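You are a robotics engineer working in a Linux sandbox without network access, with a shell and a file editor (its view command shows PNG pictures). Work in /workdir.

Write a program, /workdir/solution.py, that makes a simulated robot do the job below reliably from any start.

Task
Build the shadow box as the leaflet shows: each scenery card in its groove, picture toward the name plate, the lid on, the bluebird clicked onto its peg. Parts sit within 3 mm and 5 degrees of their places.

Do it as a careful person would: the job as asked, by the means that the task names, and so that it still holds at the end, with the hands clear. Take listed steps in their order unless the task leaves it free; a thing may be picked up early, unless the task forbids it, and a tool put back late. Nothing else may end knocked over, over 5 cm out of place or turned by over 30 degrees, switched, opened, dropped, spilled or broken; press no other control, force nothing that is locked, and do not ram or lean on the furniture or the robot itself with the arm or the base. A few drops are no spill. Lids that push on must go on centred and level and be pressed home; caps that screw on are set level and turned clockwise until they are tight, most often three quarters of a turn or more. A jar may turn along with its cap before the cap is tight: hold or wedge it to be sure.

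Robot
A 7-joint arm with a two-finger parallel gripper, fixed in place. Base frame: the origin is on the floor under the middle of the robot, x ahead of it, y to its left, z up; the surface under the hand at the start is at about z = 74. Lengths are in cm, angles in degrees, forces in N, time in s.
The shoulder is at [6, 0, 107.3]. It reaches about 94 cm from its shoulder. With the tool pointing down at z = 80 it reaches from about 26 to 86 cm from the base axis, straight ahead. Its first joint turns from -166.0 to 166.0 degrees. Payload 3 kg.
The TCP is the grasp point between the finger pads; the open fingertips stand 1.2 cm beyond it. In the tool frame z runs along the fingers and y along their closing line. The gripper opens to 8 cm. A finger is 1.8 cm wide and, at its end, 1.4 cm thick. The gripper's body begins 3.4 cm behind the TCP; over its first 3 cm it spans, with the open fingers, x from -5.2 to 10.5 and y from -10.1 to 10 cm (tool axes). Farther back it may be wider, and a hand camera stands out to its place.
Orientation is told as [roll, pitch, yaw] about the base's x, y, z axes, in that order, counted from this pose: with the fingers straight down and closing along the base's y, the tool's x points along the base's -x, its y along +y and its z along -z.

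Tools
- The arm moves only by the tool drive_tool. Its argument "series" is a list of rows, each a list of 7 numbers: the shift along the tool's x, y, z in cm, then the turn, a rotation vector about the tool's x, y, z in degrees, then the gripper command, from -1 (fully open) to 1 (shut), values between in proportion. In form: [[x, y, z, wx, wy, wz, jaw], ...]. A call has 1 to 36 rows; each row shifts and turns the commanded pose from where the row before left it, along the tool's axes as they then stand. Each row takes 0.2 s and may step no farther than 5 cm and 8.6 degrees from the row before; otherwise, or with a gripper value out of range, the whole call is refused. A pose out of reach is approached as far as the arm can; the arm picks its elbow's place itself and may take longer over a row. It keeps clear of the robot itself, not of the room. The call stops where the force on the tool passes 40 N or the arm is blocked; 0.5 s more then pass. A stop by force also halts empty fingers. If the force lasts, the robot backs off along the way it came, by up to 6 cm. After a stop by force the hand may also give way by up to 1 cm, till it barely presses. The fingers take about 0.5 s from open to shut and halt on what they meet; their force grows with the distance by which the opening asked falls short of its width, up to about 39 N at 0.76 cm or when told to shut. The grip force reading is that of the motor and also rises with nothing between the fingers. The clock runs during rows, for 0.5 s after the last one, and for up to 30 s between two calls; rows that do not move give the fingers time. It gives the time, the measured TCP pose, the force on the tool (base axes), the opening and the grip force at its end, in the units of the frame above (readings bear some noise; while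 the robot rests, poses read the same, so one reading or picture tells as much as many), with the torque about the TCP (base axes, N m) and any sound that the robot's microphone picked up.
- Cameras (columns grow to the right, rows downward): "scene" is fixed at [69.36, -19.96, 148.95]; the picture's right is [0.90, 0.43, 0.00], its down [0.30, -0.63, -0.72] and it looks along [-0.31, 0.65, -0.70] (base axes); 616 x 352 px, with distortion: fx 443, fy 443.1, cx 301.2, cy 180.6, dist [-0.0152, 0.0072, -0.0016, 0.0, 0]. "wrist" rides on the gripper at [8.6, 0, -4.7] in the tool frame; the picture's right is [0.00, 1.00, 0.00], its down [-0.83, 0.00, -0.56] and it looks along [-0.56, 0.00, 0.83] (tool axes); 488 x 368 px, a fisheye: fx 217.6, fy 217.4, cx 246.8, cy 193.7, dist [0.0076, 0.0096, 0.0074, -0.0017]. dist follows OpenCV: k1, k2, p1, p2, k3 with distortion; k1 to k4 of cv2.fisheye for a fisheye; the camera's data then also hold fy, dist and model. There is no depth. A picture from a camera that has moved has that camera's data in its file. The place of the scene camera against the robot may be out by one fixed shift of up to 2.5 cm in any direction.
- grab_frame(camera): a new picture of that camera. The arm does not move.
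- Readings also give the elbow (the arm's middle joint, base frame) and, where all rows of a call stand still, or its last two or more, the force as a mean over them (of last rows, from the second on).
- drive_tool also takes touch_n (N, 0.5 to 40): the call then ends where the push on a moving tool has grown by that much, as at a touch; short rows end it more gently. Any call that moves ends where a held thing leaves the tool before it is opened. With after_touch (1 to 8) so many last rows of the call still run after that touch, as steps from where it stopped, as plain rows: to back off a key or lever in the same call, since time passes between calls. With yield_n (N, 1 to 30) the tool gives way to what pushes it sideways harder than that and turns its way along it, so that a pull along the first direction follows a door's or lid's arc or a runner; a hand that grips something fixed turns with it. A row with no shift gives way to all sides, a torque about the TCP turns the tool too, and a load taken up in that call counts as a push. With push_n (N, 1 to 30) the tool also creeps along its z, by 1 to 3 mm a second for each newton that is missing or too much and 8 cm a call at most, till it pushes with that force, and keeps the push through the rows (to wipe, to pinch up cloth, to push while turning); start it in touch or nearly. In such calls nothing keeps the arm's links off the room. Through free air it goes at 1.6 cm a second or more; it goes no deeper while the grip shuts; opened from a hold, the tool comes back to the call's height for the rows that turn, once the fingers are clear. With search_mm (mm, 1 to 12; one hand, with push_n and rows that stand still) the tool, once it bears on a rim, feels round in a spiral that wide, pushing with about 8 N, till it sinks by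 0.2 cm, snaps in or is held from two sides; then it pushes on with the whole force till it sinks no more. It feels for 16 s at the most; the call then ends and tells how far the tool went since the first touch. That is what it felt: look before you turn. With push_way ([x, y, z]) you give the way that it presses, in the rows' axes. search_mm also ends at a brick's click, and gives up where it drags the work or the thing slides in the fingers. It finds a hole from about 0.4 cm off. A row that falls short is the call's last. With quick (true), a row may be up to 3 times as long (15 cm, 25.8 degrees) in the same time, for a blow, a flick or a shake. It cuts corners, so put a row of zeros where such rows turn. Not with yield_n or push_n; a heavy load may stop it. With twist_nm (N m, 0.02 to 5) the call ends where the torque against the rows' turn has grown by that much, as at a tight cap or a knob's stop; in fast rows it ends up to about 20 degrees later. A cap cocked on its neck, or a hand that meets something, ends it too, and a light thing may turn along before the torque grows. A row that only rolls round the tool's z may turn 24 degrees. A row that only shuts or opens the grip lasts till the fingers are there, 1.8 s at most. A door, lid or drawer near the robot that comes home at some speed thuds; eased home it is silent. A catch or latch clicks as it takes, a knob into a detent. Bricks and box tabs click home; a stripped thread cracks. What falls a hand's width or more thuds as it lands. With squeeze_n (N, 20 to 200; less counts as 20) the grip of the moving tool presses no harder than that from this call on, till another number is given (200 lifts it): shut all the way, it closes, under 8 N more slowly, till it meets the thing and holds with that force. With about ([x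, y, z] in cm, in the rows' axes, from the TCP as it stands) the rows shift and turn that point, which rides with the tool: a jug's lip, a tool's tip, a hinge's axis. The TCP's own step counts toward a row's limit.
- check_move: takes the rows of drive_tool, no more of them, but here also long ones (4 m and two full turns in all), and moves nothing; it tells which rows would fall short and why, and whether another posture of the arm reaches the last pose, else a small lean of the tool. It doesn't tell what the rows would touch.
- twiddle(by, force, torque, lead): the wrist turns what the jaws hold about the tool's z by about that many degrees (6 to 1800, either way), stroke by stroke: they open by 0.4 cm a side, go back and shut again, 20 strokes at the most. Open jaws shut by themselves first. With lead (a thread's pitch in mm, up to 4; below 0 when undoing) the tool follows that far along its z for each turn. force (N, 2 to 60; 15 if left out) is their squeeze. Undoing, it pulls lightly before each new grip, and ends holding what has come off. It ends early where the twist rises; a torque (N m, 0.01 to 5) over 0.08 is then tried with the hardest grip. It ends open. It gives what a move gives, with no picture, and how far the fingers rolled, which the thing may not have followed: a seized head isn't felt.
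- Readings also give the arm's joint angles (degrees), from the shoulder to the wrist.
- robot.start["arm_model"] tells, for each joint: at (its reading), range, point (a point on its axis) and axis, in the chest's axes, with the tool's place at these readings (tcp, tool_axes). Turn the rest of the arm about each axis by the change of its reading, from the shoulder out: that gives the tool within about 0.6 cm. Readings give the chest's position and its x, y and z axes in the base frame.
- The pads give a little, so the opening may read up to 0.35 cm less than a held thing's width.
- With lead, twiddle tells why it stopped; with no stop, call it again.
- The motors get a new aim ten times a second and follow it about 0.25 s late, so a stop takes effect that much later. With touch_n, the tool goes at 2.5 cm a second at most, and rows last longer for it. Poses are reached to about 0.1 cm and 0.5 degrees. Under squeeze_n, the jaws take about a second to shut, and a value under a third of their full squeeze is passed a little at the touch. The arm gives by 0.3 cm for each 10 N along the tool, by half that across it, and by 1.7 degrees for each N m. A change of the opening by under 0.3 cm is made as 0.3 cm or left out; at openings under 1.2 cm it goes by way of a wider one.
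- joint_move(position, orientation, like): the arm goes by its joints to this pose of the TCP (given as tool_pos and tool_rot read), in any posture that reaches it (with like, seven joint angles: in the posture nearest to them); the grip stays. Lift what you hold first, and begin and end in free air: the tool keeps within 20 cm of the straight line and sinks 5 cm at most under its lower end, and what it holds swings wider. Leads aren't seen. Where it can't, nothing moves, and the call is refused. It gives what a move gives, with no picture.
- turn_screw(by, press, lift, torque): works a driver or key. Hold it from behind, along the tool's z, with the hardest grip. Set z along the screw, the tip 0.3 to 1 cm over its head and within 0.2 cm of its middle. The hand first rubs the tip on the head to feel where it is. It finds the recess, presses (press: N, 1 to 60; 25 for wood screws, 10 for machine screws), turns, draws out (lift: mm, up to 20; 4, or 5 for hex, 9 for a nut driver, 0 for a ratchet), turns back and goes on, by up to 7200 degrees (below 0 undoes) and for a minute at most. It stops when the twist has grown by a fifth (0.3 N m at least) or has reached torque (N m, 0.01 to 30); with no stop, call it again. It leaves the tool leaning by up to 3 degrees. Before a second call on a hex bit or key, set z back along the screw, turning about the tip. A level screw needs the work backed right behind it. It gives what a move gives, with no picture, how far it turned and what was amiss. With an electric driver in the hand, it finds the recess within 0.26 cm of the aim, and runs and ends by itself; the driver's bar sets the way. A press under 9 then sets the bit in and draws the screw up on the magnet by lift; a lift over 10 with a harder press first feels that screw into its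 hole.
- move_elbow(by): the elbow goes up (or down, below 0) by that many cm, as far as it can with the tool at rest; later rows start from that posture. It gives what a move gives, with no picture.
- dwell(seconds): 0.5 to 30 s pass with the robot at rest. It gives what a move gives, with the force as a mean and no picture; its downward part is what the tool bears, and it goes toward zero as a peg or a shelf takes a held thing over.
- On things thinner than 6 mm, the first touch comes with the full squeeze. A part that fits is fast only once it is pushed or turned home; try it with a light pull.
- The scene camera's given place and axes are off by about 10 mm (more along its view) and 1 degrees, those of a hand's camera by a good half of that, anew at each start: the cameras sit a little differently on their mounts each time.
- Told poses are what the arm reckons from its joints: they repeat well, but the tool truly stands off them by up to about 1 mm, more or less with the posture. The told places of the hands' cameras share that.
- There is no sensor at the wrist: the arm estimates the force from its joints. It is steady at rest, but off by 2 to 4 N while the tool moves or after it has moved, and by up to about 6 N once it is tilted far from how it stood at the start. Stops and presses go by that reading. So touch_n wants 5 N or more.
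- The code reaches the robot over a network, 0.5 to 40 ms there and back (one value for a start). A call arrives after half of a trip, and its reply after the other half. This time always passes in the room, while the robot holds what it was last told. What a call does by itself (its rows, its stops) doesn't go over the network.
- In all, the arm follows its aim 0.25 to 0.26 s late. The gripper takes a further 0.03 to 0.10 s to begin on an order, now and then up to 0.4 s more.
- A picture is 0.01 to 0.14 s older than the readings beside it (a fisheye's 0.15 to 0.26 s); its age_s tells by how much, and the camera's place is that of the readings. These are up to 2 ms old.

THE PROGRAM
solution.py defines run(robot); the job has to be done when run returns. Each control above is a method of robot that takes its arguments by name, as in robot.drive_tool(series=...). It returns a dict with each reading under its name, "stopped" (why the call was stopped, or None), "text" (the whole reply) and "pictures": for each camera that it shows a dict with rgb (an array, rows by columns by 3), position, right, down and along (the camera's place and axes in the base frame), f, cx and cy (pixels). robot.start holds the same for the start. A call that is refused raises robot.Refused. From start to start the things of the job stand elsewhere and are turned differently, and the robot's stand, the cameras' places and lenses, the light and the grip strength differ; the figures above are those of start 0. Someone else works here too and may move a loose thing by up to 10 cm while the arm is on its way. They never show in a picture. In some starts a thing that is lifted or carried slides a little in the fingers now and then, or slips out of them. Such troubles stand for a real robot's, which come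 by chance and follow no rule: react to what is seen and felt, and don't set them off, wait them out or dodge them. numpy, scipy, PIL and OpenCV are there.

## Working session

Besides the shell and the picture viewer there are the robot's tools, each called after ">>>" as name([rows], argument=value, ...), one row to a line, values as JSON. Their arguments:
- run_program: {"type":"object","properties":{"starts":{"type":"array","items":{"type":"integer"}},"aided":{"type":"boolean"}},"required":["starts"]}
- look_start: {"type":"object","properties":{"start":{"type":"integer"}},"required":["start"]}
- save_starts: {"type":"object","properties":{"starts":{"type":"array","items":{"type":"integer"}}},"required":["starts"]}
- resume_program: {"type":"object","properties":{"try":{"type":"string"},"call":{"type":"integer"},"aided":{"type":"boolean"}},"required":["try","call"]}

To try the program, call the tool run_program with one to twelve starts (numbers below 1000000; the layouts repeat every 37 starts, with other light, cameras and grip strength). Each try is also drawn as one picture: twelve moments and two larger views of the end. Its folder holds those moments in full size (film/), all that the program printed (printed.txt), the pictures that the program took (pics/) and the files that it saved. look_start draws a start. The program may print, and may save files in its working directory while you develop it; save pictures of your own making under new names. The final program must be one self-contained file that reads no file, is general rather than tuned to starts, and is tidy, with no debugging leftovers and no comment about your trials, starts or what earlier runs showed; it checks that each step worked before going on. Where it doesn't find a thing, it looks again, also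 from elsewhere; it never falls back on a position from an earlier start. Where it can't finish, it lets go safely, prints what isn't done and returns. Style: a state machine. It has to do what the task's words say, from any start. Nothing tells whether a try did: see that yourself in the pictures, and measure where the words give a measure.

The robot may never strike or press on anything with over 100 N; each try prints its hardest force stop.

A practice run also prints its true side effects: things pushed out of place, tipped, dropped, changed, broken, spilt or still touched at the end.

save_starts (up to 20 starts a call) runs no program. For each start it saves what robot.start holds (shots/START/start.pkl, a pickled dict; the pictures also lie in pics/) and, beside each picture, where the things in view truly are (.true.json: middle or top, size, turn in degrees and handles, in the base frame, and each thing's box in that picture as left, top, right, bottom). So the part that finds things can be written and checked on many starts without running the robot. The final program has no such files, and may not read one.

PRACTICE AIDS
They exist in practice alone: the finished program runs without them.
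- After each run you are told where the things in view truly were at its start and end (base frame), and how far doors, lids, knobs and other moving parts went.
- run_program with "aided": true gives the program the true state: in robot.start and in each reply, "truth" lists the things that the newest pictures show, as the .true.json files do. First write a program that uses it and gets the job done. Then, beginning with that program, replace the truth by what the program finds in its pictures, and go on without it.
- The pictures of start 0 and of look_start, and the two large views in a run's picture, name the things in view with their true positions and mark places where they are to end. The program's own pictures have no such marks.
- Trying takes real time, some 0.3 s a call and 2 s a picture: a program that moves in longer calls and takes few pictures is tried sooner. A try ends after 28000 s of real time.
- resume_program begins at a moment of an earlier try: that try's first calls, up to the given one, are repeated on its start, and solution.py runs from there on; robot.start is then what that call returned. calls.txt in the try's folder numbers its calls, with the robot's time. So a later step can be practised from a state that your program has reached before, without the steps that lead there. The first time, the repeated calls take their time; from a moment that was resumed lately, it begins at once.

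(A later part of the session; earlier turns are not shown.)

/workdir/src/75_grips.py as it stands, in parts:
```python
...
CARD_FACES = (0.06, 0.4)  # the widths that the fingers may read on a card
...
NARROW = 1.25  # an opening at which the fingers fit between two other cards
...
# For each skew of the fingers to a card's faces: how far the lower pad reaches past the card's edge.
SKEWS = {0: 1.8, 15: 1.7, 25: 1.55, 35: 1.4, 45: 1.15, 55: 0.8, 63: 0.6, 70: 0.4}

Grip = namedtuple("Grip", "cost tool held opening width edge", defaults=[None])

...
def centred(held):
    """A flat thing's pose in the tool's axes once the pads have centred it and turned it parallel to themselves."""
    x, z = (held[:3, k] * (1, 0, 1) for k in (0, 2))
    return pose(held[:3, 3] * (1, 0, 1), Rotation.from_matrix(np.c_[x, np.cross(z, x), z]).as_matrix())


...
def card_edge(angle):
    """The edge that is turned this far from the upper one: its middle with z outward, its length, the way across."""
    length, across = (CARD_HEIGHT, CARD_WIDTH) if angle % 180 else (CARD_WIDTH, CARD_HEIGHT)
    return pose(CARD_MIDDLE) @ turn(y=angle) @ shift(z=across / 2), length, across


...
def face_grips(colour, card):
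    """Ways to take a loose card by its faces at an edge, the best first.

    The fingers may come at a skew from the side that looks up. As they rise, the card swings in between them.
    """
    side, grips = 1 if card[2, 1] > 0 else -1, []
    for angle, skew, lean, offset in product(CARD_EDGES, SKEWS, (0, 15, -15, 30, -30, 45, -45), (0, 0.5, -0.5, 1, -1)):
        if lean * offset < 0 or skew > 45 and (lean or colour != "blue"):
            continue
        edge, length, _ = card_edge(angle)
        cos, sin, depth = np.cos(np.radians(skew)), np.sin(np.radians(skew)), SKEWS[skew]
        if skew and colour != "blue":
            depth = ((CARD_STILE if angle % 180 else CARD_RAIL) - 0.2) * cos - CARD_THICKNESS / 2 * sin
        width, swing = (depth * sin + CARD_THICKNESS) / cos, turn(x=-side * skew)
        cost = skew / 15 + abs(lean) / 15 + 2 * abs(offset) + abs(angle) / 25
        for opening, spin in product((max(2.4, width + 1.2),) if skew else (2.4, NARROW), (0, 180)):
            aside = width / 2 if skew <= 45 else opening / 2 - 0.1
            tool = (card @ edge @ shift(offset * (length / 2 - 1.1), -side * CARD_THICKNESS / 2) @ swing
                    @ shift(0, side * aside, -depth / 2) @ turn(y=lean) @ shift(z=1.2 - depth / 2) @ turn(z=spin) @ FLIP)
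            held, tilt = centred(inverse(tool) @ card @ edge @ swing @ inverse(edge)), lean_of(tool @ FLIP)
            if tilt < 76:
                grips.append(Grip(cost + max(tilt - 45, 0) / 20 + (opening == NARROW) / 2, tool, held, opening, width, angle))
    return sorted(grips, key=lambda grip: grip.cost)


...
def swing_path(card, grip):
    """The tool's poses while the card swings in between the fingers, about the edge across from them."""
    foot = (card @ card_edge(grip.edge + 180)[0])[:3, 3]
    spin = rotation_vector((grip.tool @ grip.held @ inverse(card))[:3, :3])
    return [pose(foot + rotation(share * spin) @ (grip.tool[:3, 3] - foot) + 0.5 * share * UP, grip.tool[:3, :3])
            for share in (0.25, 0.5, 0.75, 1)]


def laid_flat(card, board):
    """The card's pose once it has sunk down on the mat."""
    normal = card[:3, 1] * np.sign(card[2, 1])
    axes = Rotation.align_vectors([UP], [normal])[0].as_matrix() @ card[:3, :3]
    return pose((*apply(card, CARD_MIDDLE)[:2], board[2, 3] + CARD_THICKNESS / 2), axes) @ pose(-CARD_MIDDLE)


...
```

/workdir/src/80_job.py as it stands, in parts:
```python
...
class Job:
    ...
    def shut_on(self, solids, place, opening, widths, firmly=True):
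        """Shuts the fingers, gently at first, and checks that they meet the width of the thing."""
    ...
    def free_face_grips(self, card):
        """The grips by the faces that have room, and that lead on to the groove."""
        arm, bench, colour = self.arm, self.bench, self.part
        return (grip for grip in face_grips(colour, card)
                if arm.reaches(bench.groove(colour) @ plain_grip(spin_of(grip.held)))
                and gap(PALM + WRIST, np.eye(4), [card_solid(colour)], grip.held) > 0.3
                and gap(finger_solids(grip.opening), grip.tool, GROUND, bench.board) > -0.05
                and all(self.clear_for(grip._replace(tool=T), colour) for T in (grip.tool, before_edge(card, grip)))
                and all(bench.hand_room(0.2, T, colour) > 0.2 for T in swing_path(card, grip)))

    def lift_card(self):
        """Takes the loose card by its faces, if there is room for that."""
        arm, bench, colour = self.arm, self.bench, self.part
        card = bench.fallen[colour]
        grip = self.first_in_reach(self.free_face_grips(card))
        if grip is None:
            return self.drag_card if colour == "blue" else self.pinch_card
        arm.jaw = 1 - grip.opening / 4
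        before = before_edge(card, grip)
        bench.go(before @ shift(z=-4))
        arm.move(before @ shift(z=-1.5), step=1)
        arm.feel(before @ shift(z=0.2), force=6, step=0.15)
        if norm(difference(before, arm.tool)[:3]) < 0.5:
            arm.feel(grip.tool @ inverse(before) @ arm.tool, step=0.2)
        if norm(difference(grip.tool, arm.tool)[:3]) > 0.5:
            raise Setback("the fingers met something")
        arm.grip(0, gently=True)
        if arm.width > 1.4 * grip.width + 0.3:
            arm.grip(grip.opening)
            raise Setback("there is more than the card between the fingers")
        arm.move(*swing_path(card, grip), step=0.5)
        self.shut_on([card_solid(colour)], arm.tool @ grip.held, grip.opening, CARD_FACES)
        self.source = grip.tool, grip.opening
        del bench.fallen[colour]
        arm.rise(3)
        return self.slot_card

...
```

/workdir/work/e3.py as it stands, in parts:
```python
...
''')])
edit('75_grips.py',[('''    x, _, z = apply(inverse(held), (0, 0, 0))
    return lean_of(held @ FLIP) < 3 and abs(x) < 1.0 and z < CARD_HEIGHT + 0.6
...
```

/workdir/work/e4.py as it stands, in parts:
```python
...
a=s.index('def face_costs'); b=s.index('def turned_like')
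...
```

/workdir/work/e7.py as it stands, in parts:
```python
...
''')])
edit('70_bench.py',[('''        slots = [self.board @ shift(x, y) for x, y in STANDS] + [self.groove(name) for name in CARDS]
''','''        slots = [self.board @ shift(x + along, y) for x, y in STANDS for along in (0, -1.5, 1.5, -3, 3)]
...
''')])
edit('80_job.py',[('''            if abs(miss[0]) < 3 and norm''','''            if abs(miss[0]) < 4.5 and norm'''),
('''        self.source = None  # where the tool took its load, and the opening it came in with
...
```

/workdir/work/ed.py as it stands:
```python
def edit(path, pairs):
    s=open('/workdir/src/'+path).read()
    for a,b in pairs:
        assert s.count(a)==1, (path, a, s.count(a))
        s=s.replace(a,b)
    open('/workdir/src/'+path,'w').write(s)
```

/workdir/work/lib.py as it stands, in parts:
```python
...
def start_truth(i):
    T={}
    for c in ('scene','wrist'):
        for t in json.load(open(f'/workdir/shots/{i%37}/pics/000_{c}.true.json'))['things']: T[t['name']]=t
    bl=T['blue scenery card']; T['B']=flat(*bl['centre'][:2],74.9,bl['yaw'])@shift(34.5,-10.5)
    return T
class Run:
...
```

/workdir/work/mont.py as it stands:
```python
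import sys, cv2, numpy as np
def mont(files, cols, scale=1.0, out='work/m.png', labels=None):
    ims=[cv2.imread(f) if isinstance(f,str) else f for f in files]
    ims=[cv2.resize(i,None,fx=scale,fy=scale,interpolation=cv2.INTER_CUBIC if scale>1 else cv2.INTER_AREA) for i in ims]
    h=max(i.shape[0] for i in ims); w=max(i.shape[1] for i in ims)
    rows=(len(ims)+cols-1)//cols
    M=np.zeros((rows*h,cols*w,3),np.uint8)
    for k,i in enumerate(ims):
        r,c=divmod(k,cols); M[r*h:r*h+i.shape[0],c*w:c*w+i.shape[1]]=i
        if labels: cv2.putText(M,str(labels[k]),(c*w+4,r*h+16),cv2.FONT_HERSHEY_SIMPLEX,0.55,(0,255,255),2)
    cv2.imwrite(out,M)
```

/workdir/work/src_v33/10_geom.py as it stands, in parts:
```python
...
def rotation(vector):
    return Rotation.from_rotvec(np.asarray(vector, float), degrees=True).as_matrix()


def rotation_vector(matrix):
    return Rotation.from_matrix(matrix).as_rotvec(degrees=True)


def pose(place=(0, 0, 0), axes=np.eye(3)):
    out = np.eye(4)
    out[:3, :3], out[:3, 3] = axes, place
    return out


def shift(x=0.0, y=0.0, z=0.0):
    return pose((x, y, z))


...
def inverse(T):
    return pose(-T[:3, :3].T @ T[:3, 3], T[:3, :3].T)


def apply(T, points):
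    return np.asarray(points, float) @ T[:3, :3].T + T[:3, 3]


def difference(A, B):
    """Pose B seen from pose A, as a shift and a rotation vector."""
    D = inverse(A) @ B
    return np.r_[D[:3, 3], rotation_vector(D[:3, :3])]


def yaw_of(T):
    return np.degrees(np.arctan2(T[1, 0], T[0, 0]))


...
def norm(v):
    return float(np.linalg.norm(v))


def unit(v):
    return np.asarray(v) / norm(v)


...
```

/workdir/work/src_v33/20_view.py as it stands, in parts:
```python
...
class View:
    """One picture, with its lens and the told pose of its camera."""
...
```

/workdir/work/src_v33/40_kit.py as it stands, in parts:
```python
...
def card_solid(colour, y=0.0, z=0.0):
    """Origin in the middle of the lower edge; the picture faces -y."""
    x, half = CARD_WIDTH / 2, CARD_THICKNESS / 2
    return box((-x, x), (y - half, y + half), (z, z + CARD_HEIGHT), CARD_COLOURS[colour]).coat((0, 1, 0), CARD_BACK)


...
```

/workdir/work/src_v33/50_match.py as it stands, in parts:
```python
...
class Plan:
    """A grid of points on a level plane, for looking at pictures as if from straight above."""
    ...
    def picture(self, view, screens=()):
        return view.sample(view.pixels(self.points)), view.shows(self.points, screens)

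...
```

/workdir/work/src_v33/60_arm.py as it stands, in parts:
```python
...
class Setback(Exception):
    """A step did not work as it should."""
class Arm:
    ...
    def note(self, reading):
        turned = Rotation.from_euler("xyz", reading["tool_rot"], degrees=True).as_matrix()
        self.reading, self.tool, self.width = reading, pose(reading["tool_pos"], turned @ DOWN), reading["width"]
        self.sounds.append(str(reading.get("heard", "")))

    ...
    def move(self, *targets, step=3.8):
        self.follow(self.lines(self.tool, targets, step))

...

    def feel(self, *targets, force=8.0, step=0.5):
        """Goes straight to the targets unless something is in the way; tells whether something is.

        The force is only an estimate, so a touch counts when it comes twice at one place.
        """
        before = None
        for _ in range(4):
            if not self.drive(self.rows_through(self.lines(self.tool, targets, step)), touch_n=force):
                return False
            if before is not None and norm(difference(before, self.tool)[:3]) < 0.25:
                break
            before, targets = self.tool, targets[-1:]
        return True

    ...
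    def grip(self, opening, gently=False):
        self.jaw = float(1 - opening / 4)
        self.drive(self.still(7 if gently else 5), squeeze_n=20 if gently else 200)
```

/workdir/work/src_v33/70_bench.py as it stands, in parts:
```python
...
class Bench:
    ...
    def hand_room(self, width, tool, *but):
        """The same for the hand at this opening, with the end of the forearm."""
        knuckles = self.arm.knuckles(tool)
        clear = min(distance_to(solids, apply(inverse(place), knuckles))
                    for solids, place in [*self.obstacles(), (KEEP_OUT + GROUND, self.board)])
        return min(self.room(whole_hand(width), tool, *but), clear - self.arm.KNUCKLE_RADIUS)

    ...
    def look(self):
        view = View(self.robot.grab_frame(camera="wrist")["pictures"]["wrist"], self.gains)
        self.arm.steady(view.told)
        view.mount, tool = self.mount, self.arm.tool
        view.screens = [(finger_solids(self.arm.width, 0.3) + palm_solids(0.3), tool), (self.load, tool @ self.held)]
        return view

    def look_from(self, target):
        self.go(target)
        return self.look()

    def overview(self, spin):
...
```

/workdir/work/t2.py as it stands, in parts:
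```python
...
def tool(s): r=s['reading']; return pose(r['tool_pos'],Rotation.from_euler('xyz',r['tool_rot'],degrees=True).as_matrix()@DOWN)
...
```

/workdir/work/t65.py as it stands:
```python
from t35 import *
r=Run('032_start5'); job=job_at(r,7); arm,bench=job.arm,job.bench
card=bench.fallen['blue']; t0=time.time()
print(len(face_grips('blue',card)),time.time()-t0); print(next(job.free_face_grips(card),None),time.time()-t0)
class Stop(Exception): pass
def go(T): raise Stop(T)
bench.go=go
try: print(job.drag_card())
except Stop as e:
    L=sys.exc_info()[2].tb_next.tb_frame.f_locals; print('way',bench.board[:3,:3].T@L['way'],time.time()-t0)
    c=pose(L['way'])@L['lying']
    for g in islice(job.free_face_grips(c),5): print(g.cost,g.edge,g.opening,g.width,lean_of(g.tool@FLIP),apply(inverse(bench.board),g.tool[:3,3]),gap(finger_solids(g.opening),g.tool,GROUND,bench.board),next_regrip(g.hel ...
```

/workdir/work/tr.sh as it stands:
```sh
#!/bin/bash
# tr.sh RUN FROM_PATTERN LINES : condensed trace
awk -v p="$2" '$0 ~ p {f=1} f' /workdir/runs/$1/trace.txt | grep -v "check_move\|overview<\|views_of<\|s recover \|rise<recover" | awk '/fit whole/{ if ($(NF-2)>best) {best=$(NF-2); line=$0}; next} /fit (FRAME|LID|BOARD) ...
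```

```bash
cd /workdir; cat src/20_view.py; sed -n 1,140p src/50_match.py
```

```text
# ---------------------------------------------------------------- cameras


class View:
    """One picture, with its lens and the told pose of its camera."""

    def __init__(self, picture, gains=1.0):
        axes = np.array([picture["right"], picture["down"], picture["along"]], float).T
        self.told = pose(picture["position"], Rotation.from_matrix(axes).as_matrix())
        self.focal = np.array([picture["f"], picture.get("fy", picture["f"])], float)
        self.centre = np.array([picture["cx"], picture["cy"]], float)
        self.dist = np.array(picture.get("dist", np.zeros(5)), float)
        self.fisheye = picture.get("model") == "fisheye"
        self.rgb = np.asarray(picture["rgb"])[:, :, :3].astype(np.float32) * np.float32(gains)
        self.mount = np.eye(4)  # the true camera as seen from the told one
        self.screens = []  # (solids, pose) of what rides with the camera and hides things

    @property
    def camera(self):
        return self.told @ self.mount

    def lens(self, local):
        """Pixels of points given in the camera's axes."""
        x, y, z = local[..., 0], local[..., 1], local[..., 2]
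        k = self.dist
        if self.fisheye:
            r = np.maximum(np.hypot(x, y), 1e-9)
            t = np.minimum(np.arctan2(r, z), 1.5)
            s = t * t
            scale = t * (1 + s * (k[0] + s * (k[1] + s * (k[2] + s * k[3])))) / r
            a, b = x * scale, y * scale
        else:
            z = np.maximum(z, 1e-3)
            x, y = np.clip(x / z, -3, 3), np.clip(y / z, -3, 3)
            s = x * x + y * y
            scale = 1 + s * (k[0] + s * (k[1] + s * k[4]))
            a = x * scale + 2 * k[2] * x * y + k[3] * (s + 2 * x * x)
            b = y * scale + k[2] * (s + 2 * y * y) + 2 * k[3] * x * y
        return np.stack([a, b], -1) * self.focal + self.centre

    @property
    def eye(self):
        return self.camera[:3, 3]

    def pixels(self, points):
        return self.lens(apply(inverse(self.camera), points))

    def rays(self, pixels):
        """Unit directions, in the base frame, of the rays through these pixels."""
        pixels = np.asarray(pixels, float)
        aim = (pixels - self.centre) / self.focal
        guess = aim.copy()
        for _ in range(8):
            if self.fisheye:
                t = np.maximum(np.linalg.norm(guess, axis=-1, keepdims=True), 1e-9)
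                local = np.concatenate([guess / t * np.sin(t), np.cos(t)], -1)
            else:
                local = np.concatenate([guess, np.ones_like(guess[..., :1])], -1)
            guess = guess + aim - (self.lens(local) - self.centre) / self.focal
        local /= np.linalg.norm(local, axis=-1, keepdims=True)
        return local @ self.camera[:3, :3].T

    def on_level(self, pixels, z):
        rays, eye = self.rays(pixels), self.eye
        return eye + rays * ((z - eye[2]) / np.minimum(rays[..., 2], -1e-3))[..., None]

    def shows(self, points, screens=()):
        """Which of the points lie in the picture with nothing known in front of them."""
        local = apply(inverse(self.camera), points.reshape(-1, 3))
        u, v = self.lens(local).T
        rows, columns = self.rgb.shape[:2]
        ok = (u > 3) & (u < columns - 4) & (v > 3) & (v < rows - 4)
        ok &= local[:, 2] > 0.47 * np.linalg.norm(local, axis=1)
        for solids, place in [*self.screens, *screens]:
            back = inverse(place)
            ok[ok] = ~hidden(solids, apply(back, self.eye), apply(back, points.reshape(-1, 3)[ok]))
        return ok.reshape(points.shape[:-1])

    def sample(self, pixels, image=None):
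        image = self.rgb if image is None else image
        spots = np.asarray(pixels, np.float32).reshape(-1, 2)
        count = len(spots)
        spots = np.pad(spots, ((0, 512 - count % 512), (0, 0))).reshape(-1, 512, 2)
        values = cv2.remap(image, spots, None, cv2.INTER_LINEAR, borderMode=cv2.BORDER_REPLICATE)
        return values.reshape(-1, *image.shape[2:])[:count].reshape(*np.shape(pixels)[:-1], *image.shape[2:])



def tint(rgb):
    """Colour as two log ratios and a lightly weighted brightness, so that shade counts little."""
    r, g, b = np.moveaxis(np.log(np.asarray(rgb, np.float32) + 12), -1, 0)
    return np.stack([r - g, b - g, 0.1 * (r + g + b)], -1)


def unlikeness(rgb, colour):
    return np.linalg.norm(tint(rgb) - tint(colour), axis=-1)


# ---------------------------------------------------------------- matching shapes to pictures

Sighting = namedtuple("Sighting", "pose score count")
Edges = namedtuple("Edges", "spots pixels normals weights expected")


def match_edges(view, shape, place, reach, screens):
    """For each edge spot in sight, the likeliest picture edge within reach pixels across it."""
    eye = apply(inverse(place), view.eye)
    index = shape.visible(eye)
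    index = index[view.shows(apply(place, shape.spots[index]), screens)]
    spots = shape.spots[index]
    pixels = view.pixels(apply(place, spots))
    along = view.pixels(apply(place, spots + 0.02 * shape.tangents[index])) - pixels
    along /= np.linalg.norm(along, axis=1, keepdims=True) + 1e-9
    across = np.c_[-along[:, 1], along[:, 0]]
    before, after = (paint(shape.solids, eye, view.rays(pixels + d * across) @ place[:3, :3], place[2, :3])
                     for d in (-0.7, 0.7))
    outline = np.isnan(before[:, 0]) != np.isnan(after[:, 0])
    change = np.nan_to_num(after - before)
    useful = outline | (np.linalg.norm(change, axis=1) > 20)
    spots, pixels, along, across, before, after, outline, change = (
        a[useful] for a in (spots, pixels, along, across, before, after, outline, change))

    steps = np.arange(-reach - 2, reach + 2.01, 0.5)
    line = pixels[:, None] + across[:, None] * steps[:, None]
    profile = sum(view.sample(line + d * along[:, None]) for d in (-1, 0, 1)) / 3
    slope = profile[:, 4:-2] - profile[:, 2:-4]
    change /= np.linalg.norm(change, axis=1, keepdims=True) + 1e-9
    strength = np.where(outline[:, None], np.linalg.norm(slope, axis=-1), np.einsum("nsc,nc->ns", slope, change))
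    # On an outline the background is unknown, but the inner side should look more like the thing.
    own = np.nan_to_num(np.fmax(before, after))[:, None]
    likeness = unlikeness(profile[:, 6:], own) - unlikeness(profile[:, :-6], own)
    likeness *= np.where(np.isnan(after[:, :1]), 1, -1)
    belief = np.where(outline[:, None], np.clip(0.7 + 4 * likeness, 0.2, 1), 1)
    steps = steps[3:-3]
    merit = np.minimum(strength, 35) * belief * np.exp(-0.5 * (steps / (0.7 * reach)) ** 2)
    middle = strength[:, 1:-1]
    merit = np.where((middle >= strength[:, :-2]) & (middle > strength[:, 2:]) & (middle > 4), merit[:, 1:-1], 0)
    row, best = np.arange(len(spots)), merit.argmax(1) + 1
    a, b, c = (strength[row, best + d] for d in (-1, 0, 1))
    offset = steps[best] + 0.25 * (a - c) / np.minimum(a - 2 * b + c, -1e-6)
    found = merit.max(1) > 0
    weights = np.minimum(b / 20, 1) * belief[row, best]
    return Edges(spots[found], (pixels + across * offset[:, None])[found], across[found], weights[found], len(spots))


def fit(shape, start, views, leeway, reaches=(5, 3, 2, 2), screens=(), mount_leeway=None):
    """Moves the shape from its start until its edges lie on those of the pictures.

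    leeway holds the spread expected along and about the shape's axes. With mount_leeway the
    camera's seat on the hand is solved for too, and left in the views. The score is the share
    of the expected edges that the pictures bear out.
    """
    spread = np.array([*leeway, *(mount_leeway or ())], float)
    x, mount = np.zeros(len(spread)), views[0].mount

    def placed(x):
        if mount_leeway:
            for view in views:
                view.mount = mount @ nudge(x[6:])
        return start @ nudge(x[:6])

    def misses(x):
        place = placed(x)
        return np.concatenate([np.sum((view.pixels(apply(place, e.spots)) - e.pixels) * e.normals, 1)
                               for view, e in zip(views, edges)])

    for reach in reaches:
        place = placed(x)
        edges = [match_edges(view, shape, place, reach, screens) for view in views]
        weights, miss = np.concatenate([e.weights for e in edges]), misses(x)
        slopes = np.stack([(misses(x + 1e-3 * axis) - miss) / 1e-3 for axis in np.eye(len(x))], 1)
        step = np.zeros(len(x))
        for _ in range(8):
            w = weights / (1 + ((miss + slopes @ step) / max(0.4, reach / 4)) ** 2)
            step = -np.linalg.solve(slopes.T @ (slopes * w[:, None]) + np.diag(spread ** -2.0),
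                                    slopes.T @ (w * miss) + x / spread ** 2)
        x = x + step
    expected = sum(e.expected for e in edges)
    score = np.sum(np.minimum(2 * weights, 1) * (np.abs(misses(x)) < 0.8)) / max(expected, 1)
    return Sighting(placed(x), float(score), expected)


class Plan:
    """A grid of points on a level plane, for looking at pictures as if from straight above."""

    def __init__(self, place, half_length, half_width, cell):
        self.place, self.cell = place, cell
        self.xs, self.ys = np.arange(-half_length, half_length, cell), np.arange(-half_width, half_width, cell)
        x, y = np.meshgrid(self.xs, self.ys)
        self.points = apply(place, np.stack([x, y, 0 * x], -1))

    def picture(self, view, screens=()):
        return view.sample(view.pixels(self.points)), view.shows(self.points, screens)

    def pose_at(self, row, column, yaw):
        return self.place @ flat(self.xs[column], self.ys[row], 0, yaw)


def correlate(image, kernel):
    return cv2.filter2D(np.float32(image), -1, np.float32(kernel), borderType=cv2.BORDER_CONSTANT)


def peaks(scores, plan, yaws, count, apart):
    """The poses of the best scores (by yaw, row and column), each well apart from the others."""
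    scores, out, cells = scores.copy(), [], int(apart / plan.cell)
    for _ in range(count):
        k, row, column = np.unravel_index(scores.argmax(), scores.shape)
        out.append(plan.pose_at(row, column, yaws[k]))
        near = np.abs(wrap(2 * (yaws - yaws[k]))) < 40
        scores[near, max(row - cells, 0):row + cells + 1, max(column - cells, 0):column + cells + 1] = -np.inf
    return out


def search_board(views):
    """Where a board-sized patch is much bluer than the table round it."""
    plan = Plan(shift(30, 0, TABLE_LEVEL + BOARD_THICKNESS), 110, 130, 1.5)
    x, y = np.meshgrid(*[np.arange(-36, 37) * plan.cell] * 2)
    yaws = np.arange(0, 180, 3.0)
    scores = np.zeros((len(yaws), *plan.points.shape[:2]))
    for view in views:
        rgb, seen = plan.picture(view)
        blue = np.log((rgb[..., 2] + 12) / (rgb[..., 0] + 12))
        seen &= rgb.sum(-1) > 60
        for k, yaw in enumerate(np.radians(yaws)):
            outside = np.maximum(np.abs(x * np.cos(yaw) + y * np.sin(yaw)) - BOARD_LENGTH / 2,
                                 np.abs(y * np.cos(yaw) - x * np.sin(yaw)) - BOARD_WIDTH / 2)
            means, shares = [], []
            for band in ((outside < 0) & (outside > -6), (outside > 0) & (outside < 4)):
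                shares.append(correlate(seen, band / band.sum()))
                means.append(correlate(blue * seen, band / band.sum()) / np.maximum(shares[-1], 0.05))
            scores[k] += (means[0] - means[1]) * np.minimum(*shares)
    distance = np.linalg.norm(plan.points[..., :2], axis=-1)
    scores[:, (distance < 35) | (distance > 95)] = -np.inf
    return peaks(scores, plan, yaws, 1, 0)[0]


def search_outline(shape, level, views, area, half_length, half_width, count, screens=()):
```

```bash
cd /workdir/work; cat > t69.py <<'E'
from lib import *
ims=[];labs=[]
for i in range(0,37,3):
    st=pickle.load(open(f'/workdir/shots/{i}/start.pkl','rb')); T=start_truth(i); B=T['B']
    v=View(st['pictures']['scene']); plan=Plan(B@shift(z=-0.9),62,36,0.4); rgb,seen=plan.picture(v)
    im=np.uint8(np.clip(rgb*seen[...,None],0,255))[::-1,:,::-1].copy()
    for y in (-15.5,-20.5,-25.5):
        r=im.shape[0]-1-int((y+36)/0.4); im[r,::6]=(0,0,255)
    sh=np.add(st['chest position'],st['arm_model']['point'][0])
    ims.append(im); labs.append(f"{i} {apply(inverse(B),sh)[:2].round()} {yaw_of(B):.0f}")
mont(ims,4,1.0,'/workdir/work/a.png',labs)
print([tuple(apply(inverse(start_truth(i)['B']),(6,0,107))[:2].round().astype(int).tolist()) for i in range(37)])
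E
python3 t69.py
```

```text
[(2, -51), (11, -57), (11, -55), (5, -60), (13, -54), (5, -61), (0, -58), (3, -55), (18, -55), (22, -53), (6, -66), (2, -67), (-3, -57), (11, -63), (-2, -57), (5, -51), (14, -57), (5, -50), (4, -51), (-1, -51), (4, -56), (9, -60), (2, -60), (0, -67), (12, -54), (-1, -50), (19, -51), (11, -60), (-3, -50), (-5, -67), (2, -57), (0, -64), (4, -59), (12, -59), (-7, -60), (-3, -48), (10, -56)]
```

View /workdir/work/a.png

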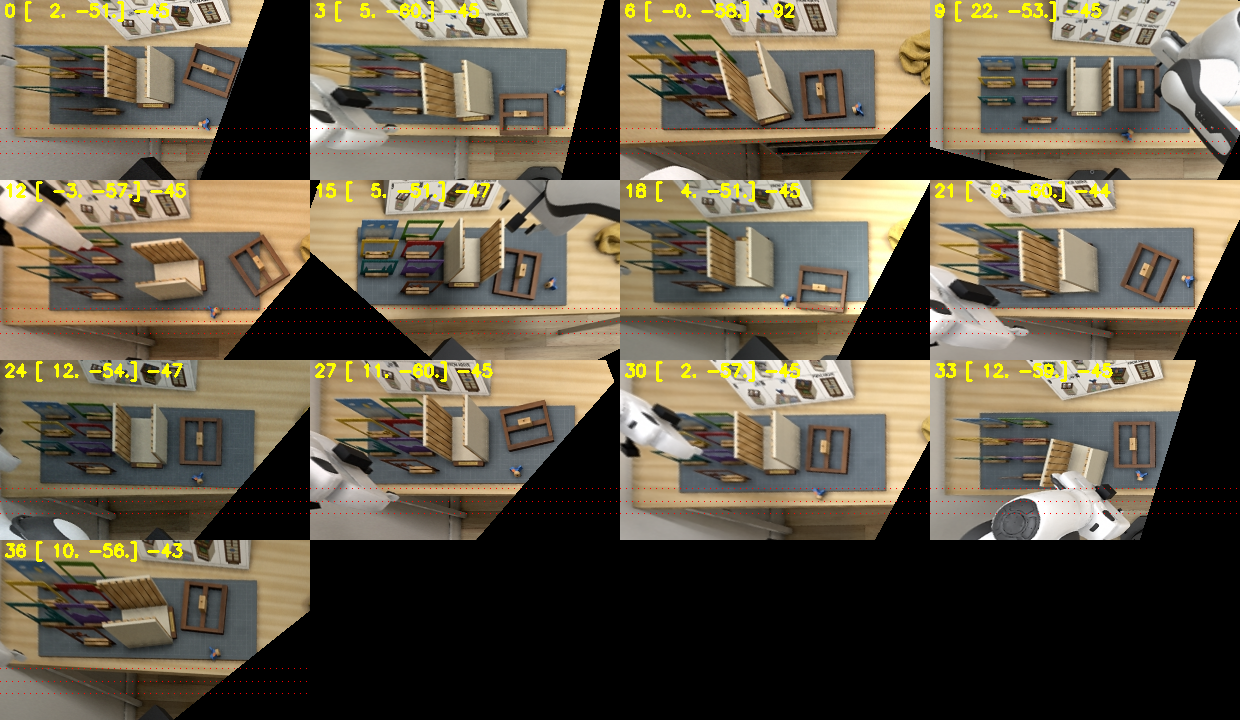

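```bash
cd /workdir/work; cat > e.py <<'E'
from ed import edit
edit('75_grips.py',[('''SKEWS = {0: 1.8, 15: 1.7, 25: 1.55, 35: 1.4, 45: 1.15, 55: 0.8, 63: 0.6, 70: 0.4}

Grip = namedtuple("Grip", "cost tool held opening width edge", defaults=[None])''',
'''SKEWS = {0: 1.8, 15: 1.7, 25: 1.55, 35: 1.4, 45: 1.15, 55: 0.8, 63: 0.55, 66: 0.33}
STEEP = 45  # at a greater skew, shutting fingers would squeeze the card out

Grip = namedtuple("Grip", "cost tool held opening width edge skew", defaults=[None, 0])'''),
("skew > 45 and (lean","skew > STEEP and (lean"),
('''        for opening, spin in product((max(2.4, width + 1.2),) if skew else (2.4, NARROW), (0, 180)):
            aside = width / 2 if skew <= 45 else opening / 2 - 0.1''',
'''        for opening, spin in product((3.6,) if skew > STEEP else (max(2.4, width + 1.2),) if skew else (2.4, NARROW), (0, 180)):
            aside = opening / 2 if skew > STEEP else width / 2'''),
("opening, width, angle))","opening, width, angle, skew))"),
('''def laid_flat(''','''def scoop_path(card, grip):
    """The tool's poses while one finger tips the card up by its edge, till the card leans flush on the pad.

    The finger also shoves the card along a little, which keeps the edge from slipping.
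    """
    edge, foot = ((card @ card_edge(grip.edge + angle)[0])[:3, 3] for angle in (0, 180))
    spin = rotation_vector((grip.tool @ grip.held @ inverse(card))[:3, :3])
    arc = [foot + rotation(share * spin) @ (edge - foot) - edge for share in np.linspace(0, 1, 9)]
    return [pose(way + (0.3 + 0.3 * min(way[2], 5)) * unit(foot - edge)) @ grip.tool for way in arc]


def laid_flat('''),
])
edit('80_job.py',[('''        arm.feel(before @ shift(z=0.2), force=6, step=0.15)
        if norm(difference(before, arm.tool)[:3]) < 0.5:
            arm.feel(grip.tool @ inverse(before) @ arm.tool, step=0.2)
        if norm(difference(grip.tool, arm.tool)[:3]) > 0.5:
            raise Setback("the fingers met something")
        arm.grip(0, gently=True)
        if arm.width > 1.4 * grip.width + 0.3:
            arm.grip(grip.opening)
            raise Setback("there is more than the card between the fingers")
        arm.move(*swing_path(card, grip), step=0.5)
        self.shut_on([card_solid(colour)], arm.tool @ grip.held, grip.opening, CARD_FACES)
''','''        touched = arm.feel(before @ shift(z=0.3 * (grip.skew > STEEP)), force=6, step=0.15)
        if norm(difference(before, arm.tool)[:3]) > 0.5:
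            raise Setback("the fingers met something")
        lift = shift(z=(arm.tool[2, 3] - before[2, 3] + 0.1) * touched)
        if grip.skew > STEEP:
            arm.move(*(lift @ T for T in (before, *scoop_path(card, grip))), step=0.3)
            leaning = arm.tool @ grip.held
            bench.look()
            self.robot.grab_frame(camera="scene")
            arm.move(arm.tool @ shift(z=1.2), step=0.3)
        else:
            if arm.feel(lift @ grip.tool, step=0.2):
                raise Setback("the fingers met something")
            arm.grip(0, gently=True)
            if arm.width > 1.4 * grip.width + 0.3:
                arm.grip(grip.opening)
                raise Setback("there is more than the card between the fingers")
            arm.move(*swing_path(card, grip), step=0.5)
            leaning = arm.tool @ grip.held
        self.shut_on([card_solid(colour)], leaning, grip.opening, CARD_FACES)
        bench.held = centred(bench.held)
'''),
('''                and all(bench.hand_room(0.2, T, colour) > 0.2 for T in swing_path(card, grip)))''',
'''                and all(bench.hand_room(grip.opening * (grip.skew > STEEP), T, colour) > 0.2
                        for T in (scoop_path if grip.skew > STEEP else swing_path)(card, grip)))'''),
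])
edit('60_arm.py',[('''    def feel(self''','''    def raise_elbow(self):
        """The elbow drifts sideways over many moves, and would end up at a joint's limit."""
        if abs(self.reading["joint angles"][2]) > 35:
            self.note(self.robot.move_elbow(by=30))

    def feel(self''')])
edit('70_bench.py',[('''        self.go(target)
        return self.look()''','''        self.go(target)
        self.arm.raise_elbow()
        return self.look()''')])
E
python3 e.py; ./build.sh; sed -n 1,200p dev_tail.py | grep -n "drive_tool\|move_elbow\|getattr" ; python3 t65.py; python3 resume.py 034_start5 12
```

```text
2371 solution.py
20:    def __getattr__(s, name):
21:        fn = getattr(s._r, name)
43:    idx = [getattr(v, 'index', -1) for v in views]
52:    f = getattr(Job, name)
84:            first = [getattr(job, name)]; survey = job.survey
716 0.15720462799072266
None 0.6379497051239014
way [-0. -6.  0.] 1.068619728088379
11.600000000000001 180 3.6 1.232910802503239 23.999999999999943 [ 21.02 -16.02   1.53] 0.029098698671809697 [-5.3  0.   0.9]
12.600000000000001 180 3.6 1.232910802503239 23.999999999999943 [ 18.32 -16.06   1.53] 0.029098698671809697 [-5.3  0.   0.9]
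12.600000000000001 180 3.6 1.232910802503239 23.999999999999943 [ 23.72 -15.98   1.53] 0.029098698671809697 [5.3 0.  0.9]
12.600000000000001 180 3.6 1.232910802503239 23.999999999999943 [ 23.72 -15.98   1.53] 0.029098698671809253 [5.3 0.  0.9]
13.600000000000001 180 3.6 1.232910802503239 23.999999999999943 [ 26.41 -15.95   1.53] 0.029098698671809697 [5.3 0.  0.9]
2372 solution.py
try 034_start5 call 134 lift_card
```

>>> resume_program(try="034_start5", call=134, aided=true)

```text
start 5: the program ran to its end; ended at 366 s after 80 calls; force stops 0; side effects: none; picture: runs/035_start5/film.png
truly, at the start (base frame, cm): shadow box frame middle [42.5, 38.0, 80.7], turned 138.0 degrees; blue scenery card middle [31.4, 77.2, 79.9], turned -47.0 degrees; purple scenery card middle [31.9, 55.9, 79.9], turned -47.0 degrees; teal scenery card middle [21.1, 67.7, 79.9], turned -47.0 degrees; green scenery card middle [42.2, 65.4, 79.9], turned -47.0 degrees; brown scenery card middle [26.7, 51.1, 79.9], turned -47.0 degrees; yellow scenery card middle [26.3, 72.4, 79.9], turned -47.0 degrees; red scenery card middle [36.9, 60.5, 79.9], turned -47.0 degrees; shadow box lid middle [65.4, 31.3, 77.1], turned -45.0 degrees; wooden bluebird middle [70.7, 12.5, 75.9], turned 102.0 degrees; shadow box project board middle [47.0, 44.7, 75.2], turned -47.0 degrees; shadow box leaflet middle [66.7, 69.1, 87.3], turned -43.0 degrees
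truly, at the end (base frame, cm): shadow box frame middle [42.5, 38.0, 80.7], turned 138.0 degrees; blue scenery card middle [52.2, 23.3, 75.0], turned -46.0 degrees; purple scenery card middle [31.9, 55.9, 79.9], turned -47.0 degrees; teal scenery card middle [21.1, 67.7, 79.9], turned -47.0 degrees; green scenery card middle [42.2, 65.4, 79.9], turned -47.0 degrees; brown scenery card middle [26.6, 51.0, 79.9], turned -47.0 degrees; yellow scenery card middle [26.3, 72.4, 79.9], turned -47.0 degrees; red scenery card middle [36.9, 60.5, 79.9], turned -47.0 degrees; shadow box lid middle [65.5, 31.3, 77.1], turned -45.0 degrees; wooden bluebird middle [70.7, 12.5, 75.9], turned 102.0 degrees; shadow box project board middle [47.0, 44.7, 75.2], turned -47.0 degrees
Not done: blue, purple, teal, green, brown, yellow, red, lid, bird
SETBACKS [('lift_card', 'blue', 'the fingers did not get hold'), ('lift_card', 'blue', 'the fingers did not get hold'), ('lift_card', 'blue', 'a pose is out of reach'), ('recover', 'blue', 'a pose is out of reach'), ('recover', 'blue', 'a pose is out of reach'), ('recover', 'blue', 'a pose is out of reach'), ('recover', 'blue', 'a pose is out of reach')] heard []
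cpu 15 s, calls 214, views 14
```

```bash
cd /workdir; work/tr.sh 035_start5 . 60 | cut -c1-190; ls runs/035_start5/pics | head -40
```

```text
== [0] lift_card blue @134
#136 223s lift_card<<lambda> 19r  p[46.47, 17.67, 79.93] r[-24.3, -0.1, 134.8] F[1.2, -1.2, 2.3] w3.64 q7 -208.3  
#137 224s lift_card<<lambda> 5r  p[47.3, 18.46, 77.66] r[-24.3, 0.0, 134.8] F[-0.1, -1.0, 1.2] w3.64 q7 -208.3  
#138 227s feel<lift_card<<lambda> 12r {t: 6} p[47.7, 18.87, 76.36] r[-24.3, -0.1, 135.3] F[1.9, -1.0, 1.0] w3.64 q7 -205.0 TOUCH@11
#139 228s feel<lift_card<<lambda> 3r {t: 6} p[47.69, 18.86, 76.35] r[-24.2, 0.0, 135.3] F[1.7, -1.4, 1.9] w3.64 q7 -204.0 TOUCH@3
#140 236s lift_card<<lambda> 36r  p[51.68, 22.67, 83.5] r[-24.3, -0.1, 134.8] F[1.3, -0.6, 1.0] w3.64 q7 -184.9  
#141 240s lift_card<<lambda> 15r  p[53.78, 24.79, 85.66] r[-24.3, -0.1, 134.8] F[0.8, -0.8, 0.3] w3.64 q7 -176.1  
#144 241s lift_card<<lambda> 6r  p[54.17, 25.11, 84.62] r[-24.3, -0.1, 134.8] F[1.2, -1.0, 1.3] w3.64 q7 -177.3  
#145 244s grip<shut_on<lift_card 7r {sq: 20} p[54.19, 25.14, 84.61] r[-24.6, -0.4, 134.5] F[1.2, -1.4, -0.1] w0.0 q7 -177.4  
#146 246s grip<shut_on<lift_card 5r {sq: 200} p[54.19, 25.14, 84.61] r[-24.6, -0.4, 134.5] F[1.2, -1.3, -0.1] w3.61 q7 -177.4  
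!! SETBACK lift_card blue the fingers did not get hold
blue: the fingers did not get hold
== [1] recover blue @146
  fit BOARD v[1, 2, 3] fitted<track_board<recover at [47.23 44.73 74.74] yaw -47.73 lean 0.13 moved [ 0.02  0.14 -0.    0.13 -0.01  0.01] score 0.85 n 1075
== [2] find_card blue @156
  fit whole blue v[4, 5, 6] close_sighting at [47.85 18.96 75.01] yaw -45.68 lean 90.31 moved [-0.33  1.79  0.27 11.65  1.21 -1.75] score 0.97 n 526
== [3] lift_card blue @165
#167 278s lift_card 12r  p[46.99, 18.04, 80.03] r[-23.6, 0.1, 134.4] F[0.5, -0.2, -0.3] w3.61 q7 -202.4  
#168 280s lift_card 5r  p[47.76, 18.89, 77.64] r[-23.5, 0.1, 134.4] F[0.2, -0.9, 2.3] w3.61 q7 -203.0  
#169 283s feel<lift_card 12r {t: 6} p[48.21, 19.21, 76.42] r[-23.8, -0.3, 134.4] F[0.2, 0.9, 2.6] w3.61 q7 -203.6 TOUCH@12
#170 284s feel<lift_card 3r {t: 6} p[48.19, 19.25, 76.42] r[-23.8, -0.3, 134.4] F[0.2, 0.7, 2.6] w3.61 q7 -203.6 TOUCH@3
#171 292s lift_card 36r  p[52.17, 23.24, 83.48] r[-23.9, -0.3, 134.4] F[-0.5, -0.9, -0.6] w3.61 q7 -182.6  
#172 295s lift_card 15r  p[54.43, 25.32, 85.6] r[-23.9, -0.3, 134.4] F[-0.1, -0.4, 0.6] w3.61 q7 -173.1  
#175 297s lift_card 6r  p[54.77, 25.63, 84.53] r[-23.9, -0.3, 134.4] F[0.8, -0.3, 1.6] w3.61 q7 -174.6  
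#176 300s grip<shut_on<lift_card 7r {sq: 20} p[54.76, 25.71, 84.48] r[-23.6, 0.0, 134.0] F[1.3, -1.3, 2.1] w0.0 q7 -173.6  
#177 301s grip<shut_on<lift_card 5r {sq: 200} p[54.76, 25.71, 84.48] r[-23.6, 0.0, 134.0] F[1.2, -1.4, 2.1] w3.61 q7 -173.6  
!! SETBACK lift_card blue the fingers did not get hold
blue: the fingers did not get hold
== [4] recover blue @177
  fit BOARD v[8, 9, 10] fitted<track_board<recover at [47.06 44.61 74.72] yaw -47.70 lean 0.19 moved [-0.03 -0.2  -0.02 -0.03  0.18  0.03] score 0.77 n 1018
== [5] find_card blue @188
  fit whole blue v[11, 12, 13] close_sighting at [48.28 19.42 74.99] yaw -45.96 lean 89.75 moved [-0.02 -0.09  0.63  0.48  0.27 -0.05] score 0.99 n 426
== [6] lift_card blue @199
#201 343s lift_card 31r  p[47.35, 18.51, 79.84] r[-24.2, -0.1, 133.9] F[0.7, -0.8, 1.0] w3.56 q7 -135.1  
#202 345s lift_card 5r  p[48.17, 19.29, 77.65] r[-24.2, -0.1, 133.9] F[1.7, 0.9, 0.4] w3.56 q7 -148.0  
#203 347s feel<lift_card 13r {t: 6} p[48.63, 19.64, 76.53] r[-24.2, -0.1, 133.9] F[1.1, -0.7, 1.8] w3.56 q7 -151.9 TOUCH@11
#204 348s feel<lift_card 4r {t: 6} p[48.6, 19.65, 76.53] r[-24.1, -0.2, 133.9] F[1.0, -2.2, 0.1] w3.56 q7 -152.4 TOUCH@3
#205 356s lift_card 36r  p[52.43, 23.65, 83.5] r[-24.6, 0.6, 133.8] F[1.3, -0.2, 0.1] w3.56 q7 -208.7  
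#206 357s lift_card 15r  p[52.43, 23.65, 83.5] r[-24.6, 0.6, 133.8] F[1.3, -0.2, 0.1] w3.56 q7 -208.7  
!! SETBACK lift_card blue a pose is out of reach
blue: a pose is out of reach
== [7] recover blue @206
!! SETBACK recover blue a pose is out of reach
blue: a pose is out of reach
== [8] recover blue @208
!! SETBACK recover blue a pose is out of reach
blue: a pose is out of reach
== [9] recover blue @210
!! SETBACK recover blue a pose is out of reach
blue: a pose is out of reach
== [10] recover blue @212
!! SETBACK recover blue a pose is out of reach
blue: a pose is out of reach
== [11] give_up blue @213
#214 366s rise<withdraw 7r  p[49.38, 21.68, 90.25] r[-27.1, 1.7, 132.7] F[0.7, -0.7, 1.0] w3.56 q7 -208.6  
blue: a pose is out of reach
Not done: blue, purple, teal, green, brown, yellow, red, lid, bird
163_wrist.json
163_wrist.png
173_wrist.json
173_wrist.png
174_scene.json
174_scene.png
184_wrist.json
184_wrist.png
186_wrist.json
186_wrist.png
188_wrist.json
188_wrist.png
192_wrist.json
192_wrist.png
195_wrist.json
195_wrist.png
198_wrist.json
198_wrist.png
207_wrist.json
207_wrist.png
208_scene.json
208_scene.png
218_wrist.json
218_wrist.png
221_wrist.json
221_wrist.png
223_wrist.json
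223_wrist.png
227_wrist.json
227_wrist.png
232_wrist.json
232_wrist.png
235_wrist.json
235_wrist.png
```

```bash
cd /workdir/work; cat > t67.py <<'E'
from lib import *
r=Run(sys.argv[1]); a,b=int(sys.argv[2]),int(sys.argv[3])
for i,(n,k,out,w) in enumerate(r.C):
    if n in('drive_tool','move_elbow','joint_move') and a<=i<=b: print(i,n[:6],w[:26],np.round(out['joint angles']).astype(int).tolist(),np.round(out['tool_pos'],1).tolist(),np.round(out['elbow']).tolist(),round(out['time_s']), 'OOR' if 'out of reach' in out['text'] else '', out['text'][:150] if n!='drive_tool' else '')
E
python3 t67.py 035_start5 10 72 | cut -c1-250
```

```text
10 drive_ grip<shut_on<lift_card [84, 32, -51, 132, 92, 25, -177] [54.2, 25.1, 84.6] [15.0, 20.0, 131.0] 244  
11 drive_ grip<shut_on<lift_card [84, 32, -51, 132, 92, 25, -177] [54.2, 25.1, 84.6] [15.0, 20.0, 131.0] 246  
12 drive_ recover [86, 28, -53, 135, 88, 24, -175] [53.6, 24.6, 86.4] [14.0, 18.0, 133.0] 247  
13 drive_ rise<recover [91, 20, -59, 138, 75, 21, -166] [53.6, 24.5, 90.4] [13.0, 15.0, 136.0] 249  
14 drive_ recover [92, 18, -61, 138, 71, 21, -163] [53.6, 24.5, 91.4] [13.0, 14.0, 136.0] 250  
15 drive_ overview<recover [69, 38, -63, 89, 34, 74, -157] [68.7, 23.8, 105.7] [21.0, 18.0, 130.0] 253  
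16 move_e raise_elbow<overview<recov [34, 23, -15, 90, 6, 67, -141] [68.7, 23.8, 105.7] [24.0, 9.0, 133.0] 255 OOR time_s: 254.6
tool_pos: [68.69, 23.8, 105.74]
tool_rot: [0.0, 0.4, 158.6]
contact_force: [-0.5, -1.7, -0.1]
moment: [0.23, 0.05, 0.04]
width: 7.95
gra
18 drive_ overview<recover [46, 16, -2, 99, 1, 65, -138] [51.5, 44.9, 105.7] [18.0, 12.0, 135.0] 257  
20 drive_ overview<recover [62, 32, 7, 76, -4, 73, -136] [33.7, 65.7, 105.6] [16.0, 21.0, 130.0] 260  
23 drive_ views_of<close_sighting<se [34, 2, -8, 135, 1, 43, -136] [51.4, 21.8, 95.4] [14.0, 4.0, 139.0] 267  
26 drive_ views_of<close_sighting<se [24, 2, -15, 140, 42, 43, -184] [52.2, 12.6, 93.2] [15.0, 2.0, 139.0] 269  
29 drive_ views_of<close_sighting<se [36, 1, 6, 141, -41, 43, -87] [44.6, 28.0, 93.5] [12.0, 6.0, 139.0] 272  
32 drive_ lift_card [78, 27, -45, 144, 111, 21, -202] [47.0, 18.0, 80.0] [16.0, 18.0, 133.0] 278  
33 drive_ lift_card [77, 33, -44, 140, 115, 25, -203] [47.8, 18.9, 77.6] [16.0, 21.0, 130.0] 280  
34 drive_ feel<lift_card [76, 36, -43, 139, 117, 26, -204] [48.2, 19.2, 76.4] [17.0, 21.0, 129.0] 283  
35 drive_ feel<lift_card [76, 36, -43, 139, 117, 26, -204] [48.2, 19.2, 76.4] [17.0, 21.0, 129.0] 284  
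36 drive_ lift_card [78, 27, -44, 136, 94, 20, -183] [52.2, 23.2, 83.5] [16.0, 18.0, 133.0] 292  
37 drive_ lift_card [78, 27, -46, 133, 84, 21, -173] [54.4, 25.3, 85.6] [16.0, 18.0, 133.0] 295  
40 drive_ lift_card [77, 29, -44, 131, 87, 21, -175] [54.8, 25.6, 84.5] [16.0, 19.0, 132.0] 297  
41 drive_ grip<shut_on<lift_card [77, 30, -44, 131, 86, 21, -174] [54.8, 25.7, 84.5] [16.0, 19.0, 132.0] 300  
42 drive_ grip<shut_on<lift_card [77, 30, -44, 131, 86, 21, -174] [54.8, 25.7, 84.5] [16.0, 19.0, 132.0] 301  
43 drive_ recover [80, 26, -47, 134, 82, 20, -171] [54.1, 25.2, 86.3] [15.0, 18.0, 133.0] 303  
44 drive_ rise<recover [85, 19, -53, 136, 69, 19, -161] [54.2, 25.2, 90.3] [14.0, 15.0, 136.0] 305  
45 drive_ recover [88, 18, -56, 137, 66, 20, -158] [54.2, 25.2, 91.3] [13.0, 14.0, 136.0] 306  
46 drive_ overview<recover [94, 49, -88, 103, 50, 80, 17] [60.6, 27.0, 105.7] [13.0, 24.0, 128.0] 312  
47 move_e raise_elbow<overview<recov [71, 16, -49, 106, 14, 64, 38] [60.6, 27.0, 105.8] [16.0, 11.0, 136.0] 313 OOR time_s: 313.3
tool_pos: [60.56, 27.03, 105.78]
tool_rot: [0.2, 0.0, -21.5]
contact_force: [-1.2, -0.5, 0.8]
moment: [0.06, -0.13, 0.11]
width: 8.01
gr
49 drive_ overview<recover [86, 7, -37, 114, 4, 61, 45] [42.7, 44.5, 105.6] [12.0, 10.0, 138.0] 316  
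50 move_e raise_elbow<overview<recov [86, 7, -37, 114, 4, 61, 45] [42.7, 44.5, 105.6] [12.0, 10.0, 138.0] 317 OOR time_s: 316.7
tool_pos: [42.74, 44.52, 105.56]
tool_rot: [-0.2, -0.3, 2.2]
contact_force: [0.3, -0.7, 0.8]
moment: [0.2, -0.03, -0.03]
width: 8.01
gra
52 drive_ overview<recover [95, 20, -26, 96, 9, 66, 42] [25.6, 62.1, 105.6] [8.0, 18.0, 134.0] 319  
55 drive_ views_of<close_sighting<se [69, 2, -42, 135, 2, 43, 44] [50.9, 22.6, 95.6] [14.0, 5.0, 139.0] 326  
56 move_e raise_elbow<views_of<close [69, 2, -42, 135, 2, 43, 44] [50.9, 22.6, 95.6] [14.0, 5.0, 139.0] 327 OOR time_s: 327.3
tool_pos: [50.9, 22.64, 95.6]
tool_rot: [-0.1, -0.3, -18.6]
contact_force: [0.7, 1.0, 0.8]
moment: [0.04, 0.14, 0.04]
width: 8.01
grasp_
59 drive_ views_of<close_sighting<se [59, 1, -48, 141, 42, 44, -4] [51.5, 13.4, 93.3] [15.0, 2.0, 139.0] 329  
60 move_e raise_elbow<views_of<close [59, 1, -48, 141, 42, 44, -4] [51.5, 13.4, 93.3] [15.0, 2.0, 139.0] 330 OOR time_s: 330.1
tool_pos: [51.53, 13.4, 93.33]
tool_rot: [24.8, 10.4, -16.3]
contact_force: [1.3, 1.4, 1.1]
moment: [-0.2, 0.21, 0.2]
width: 8.01
grasp_
63 drive_ views_of<close_sighting<se [67, 2, -24, 141, -41, 43, 94] [44.0, 28.8, 93.1] [12.0, 6.0, 139.0] 333  
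66 drive_ lift_card [164, -27, -141, 155, 17, -20, -135] [47.4, 18.5, 79.8] [27.0, -1.0, 133.0] 343  
67 drive_ lift_card [164, -35, -138, 150, 30, -23, -148] [48.2, 19.3, 77.6] [30.0, -1.0, 130.0] 345  
68 drive_ feel<lift_card [164, -38, -138, 148, 33, -24, -152] [48.6, 19.6, 76.5] [31.0, -1.0, 128.0] 347  
69 drive_ feel<lift_card [164, -38, -138, 148, 33, -24, -152] [48.6, 19.6, 76.5] [31.0, -1.0, 128.0] 348  
70 drive_ lift_card [155, -47, -114, 128, 88, -33, -209] [52.4, 23.6, 83.5] [32.0, -4.0, 126.0] 356  
71 drive_ lift_card [155, -47, -114, 128, 88, -33, -209] [52.4, 23.6, 83.5] [32.0, -4.0, 126.0] 357 OOR 
72 drive_ recover [151, -44, -111, 131, 90, -32, -209] [51.7, 23.1, 85.2] [31.0, -5.0, 128.0] 359  
```

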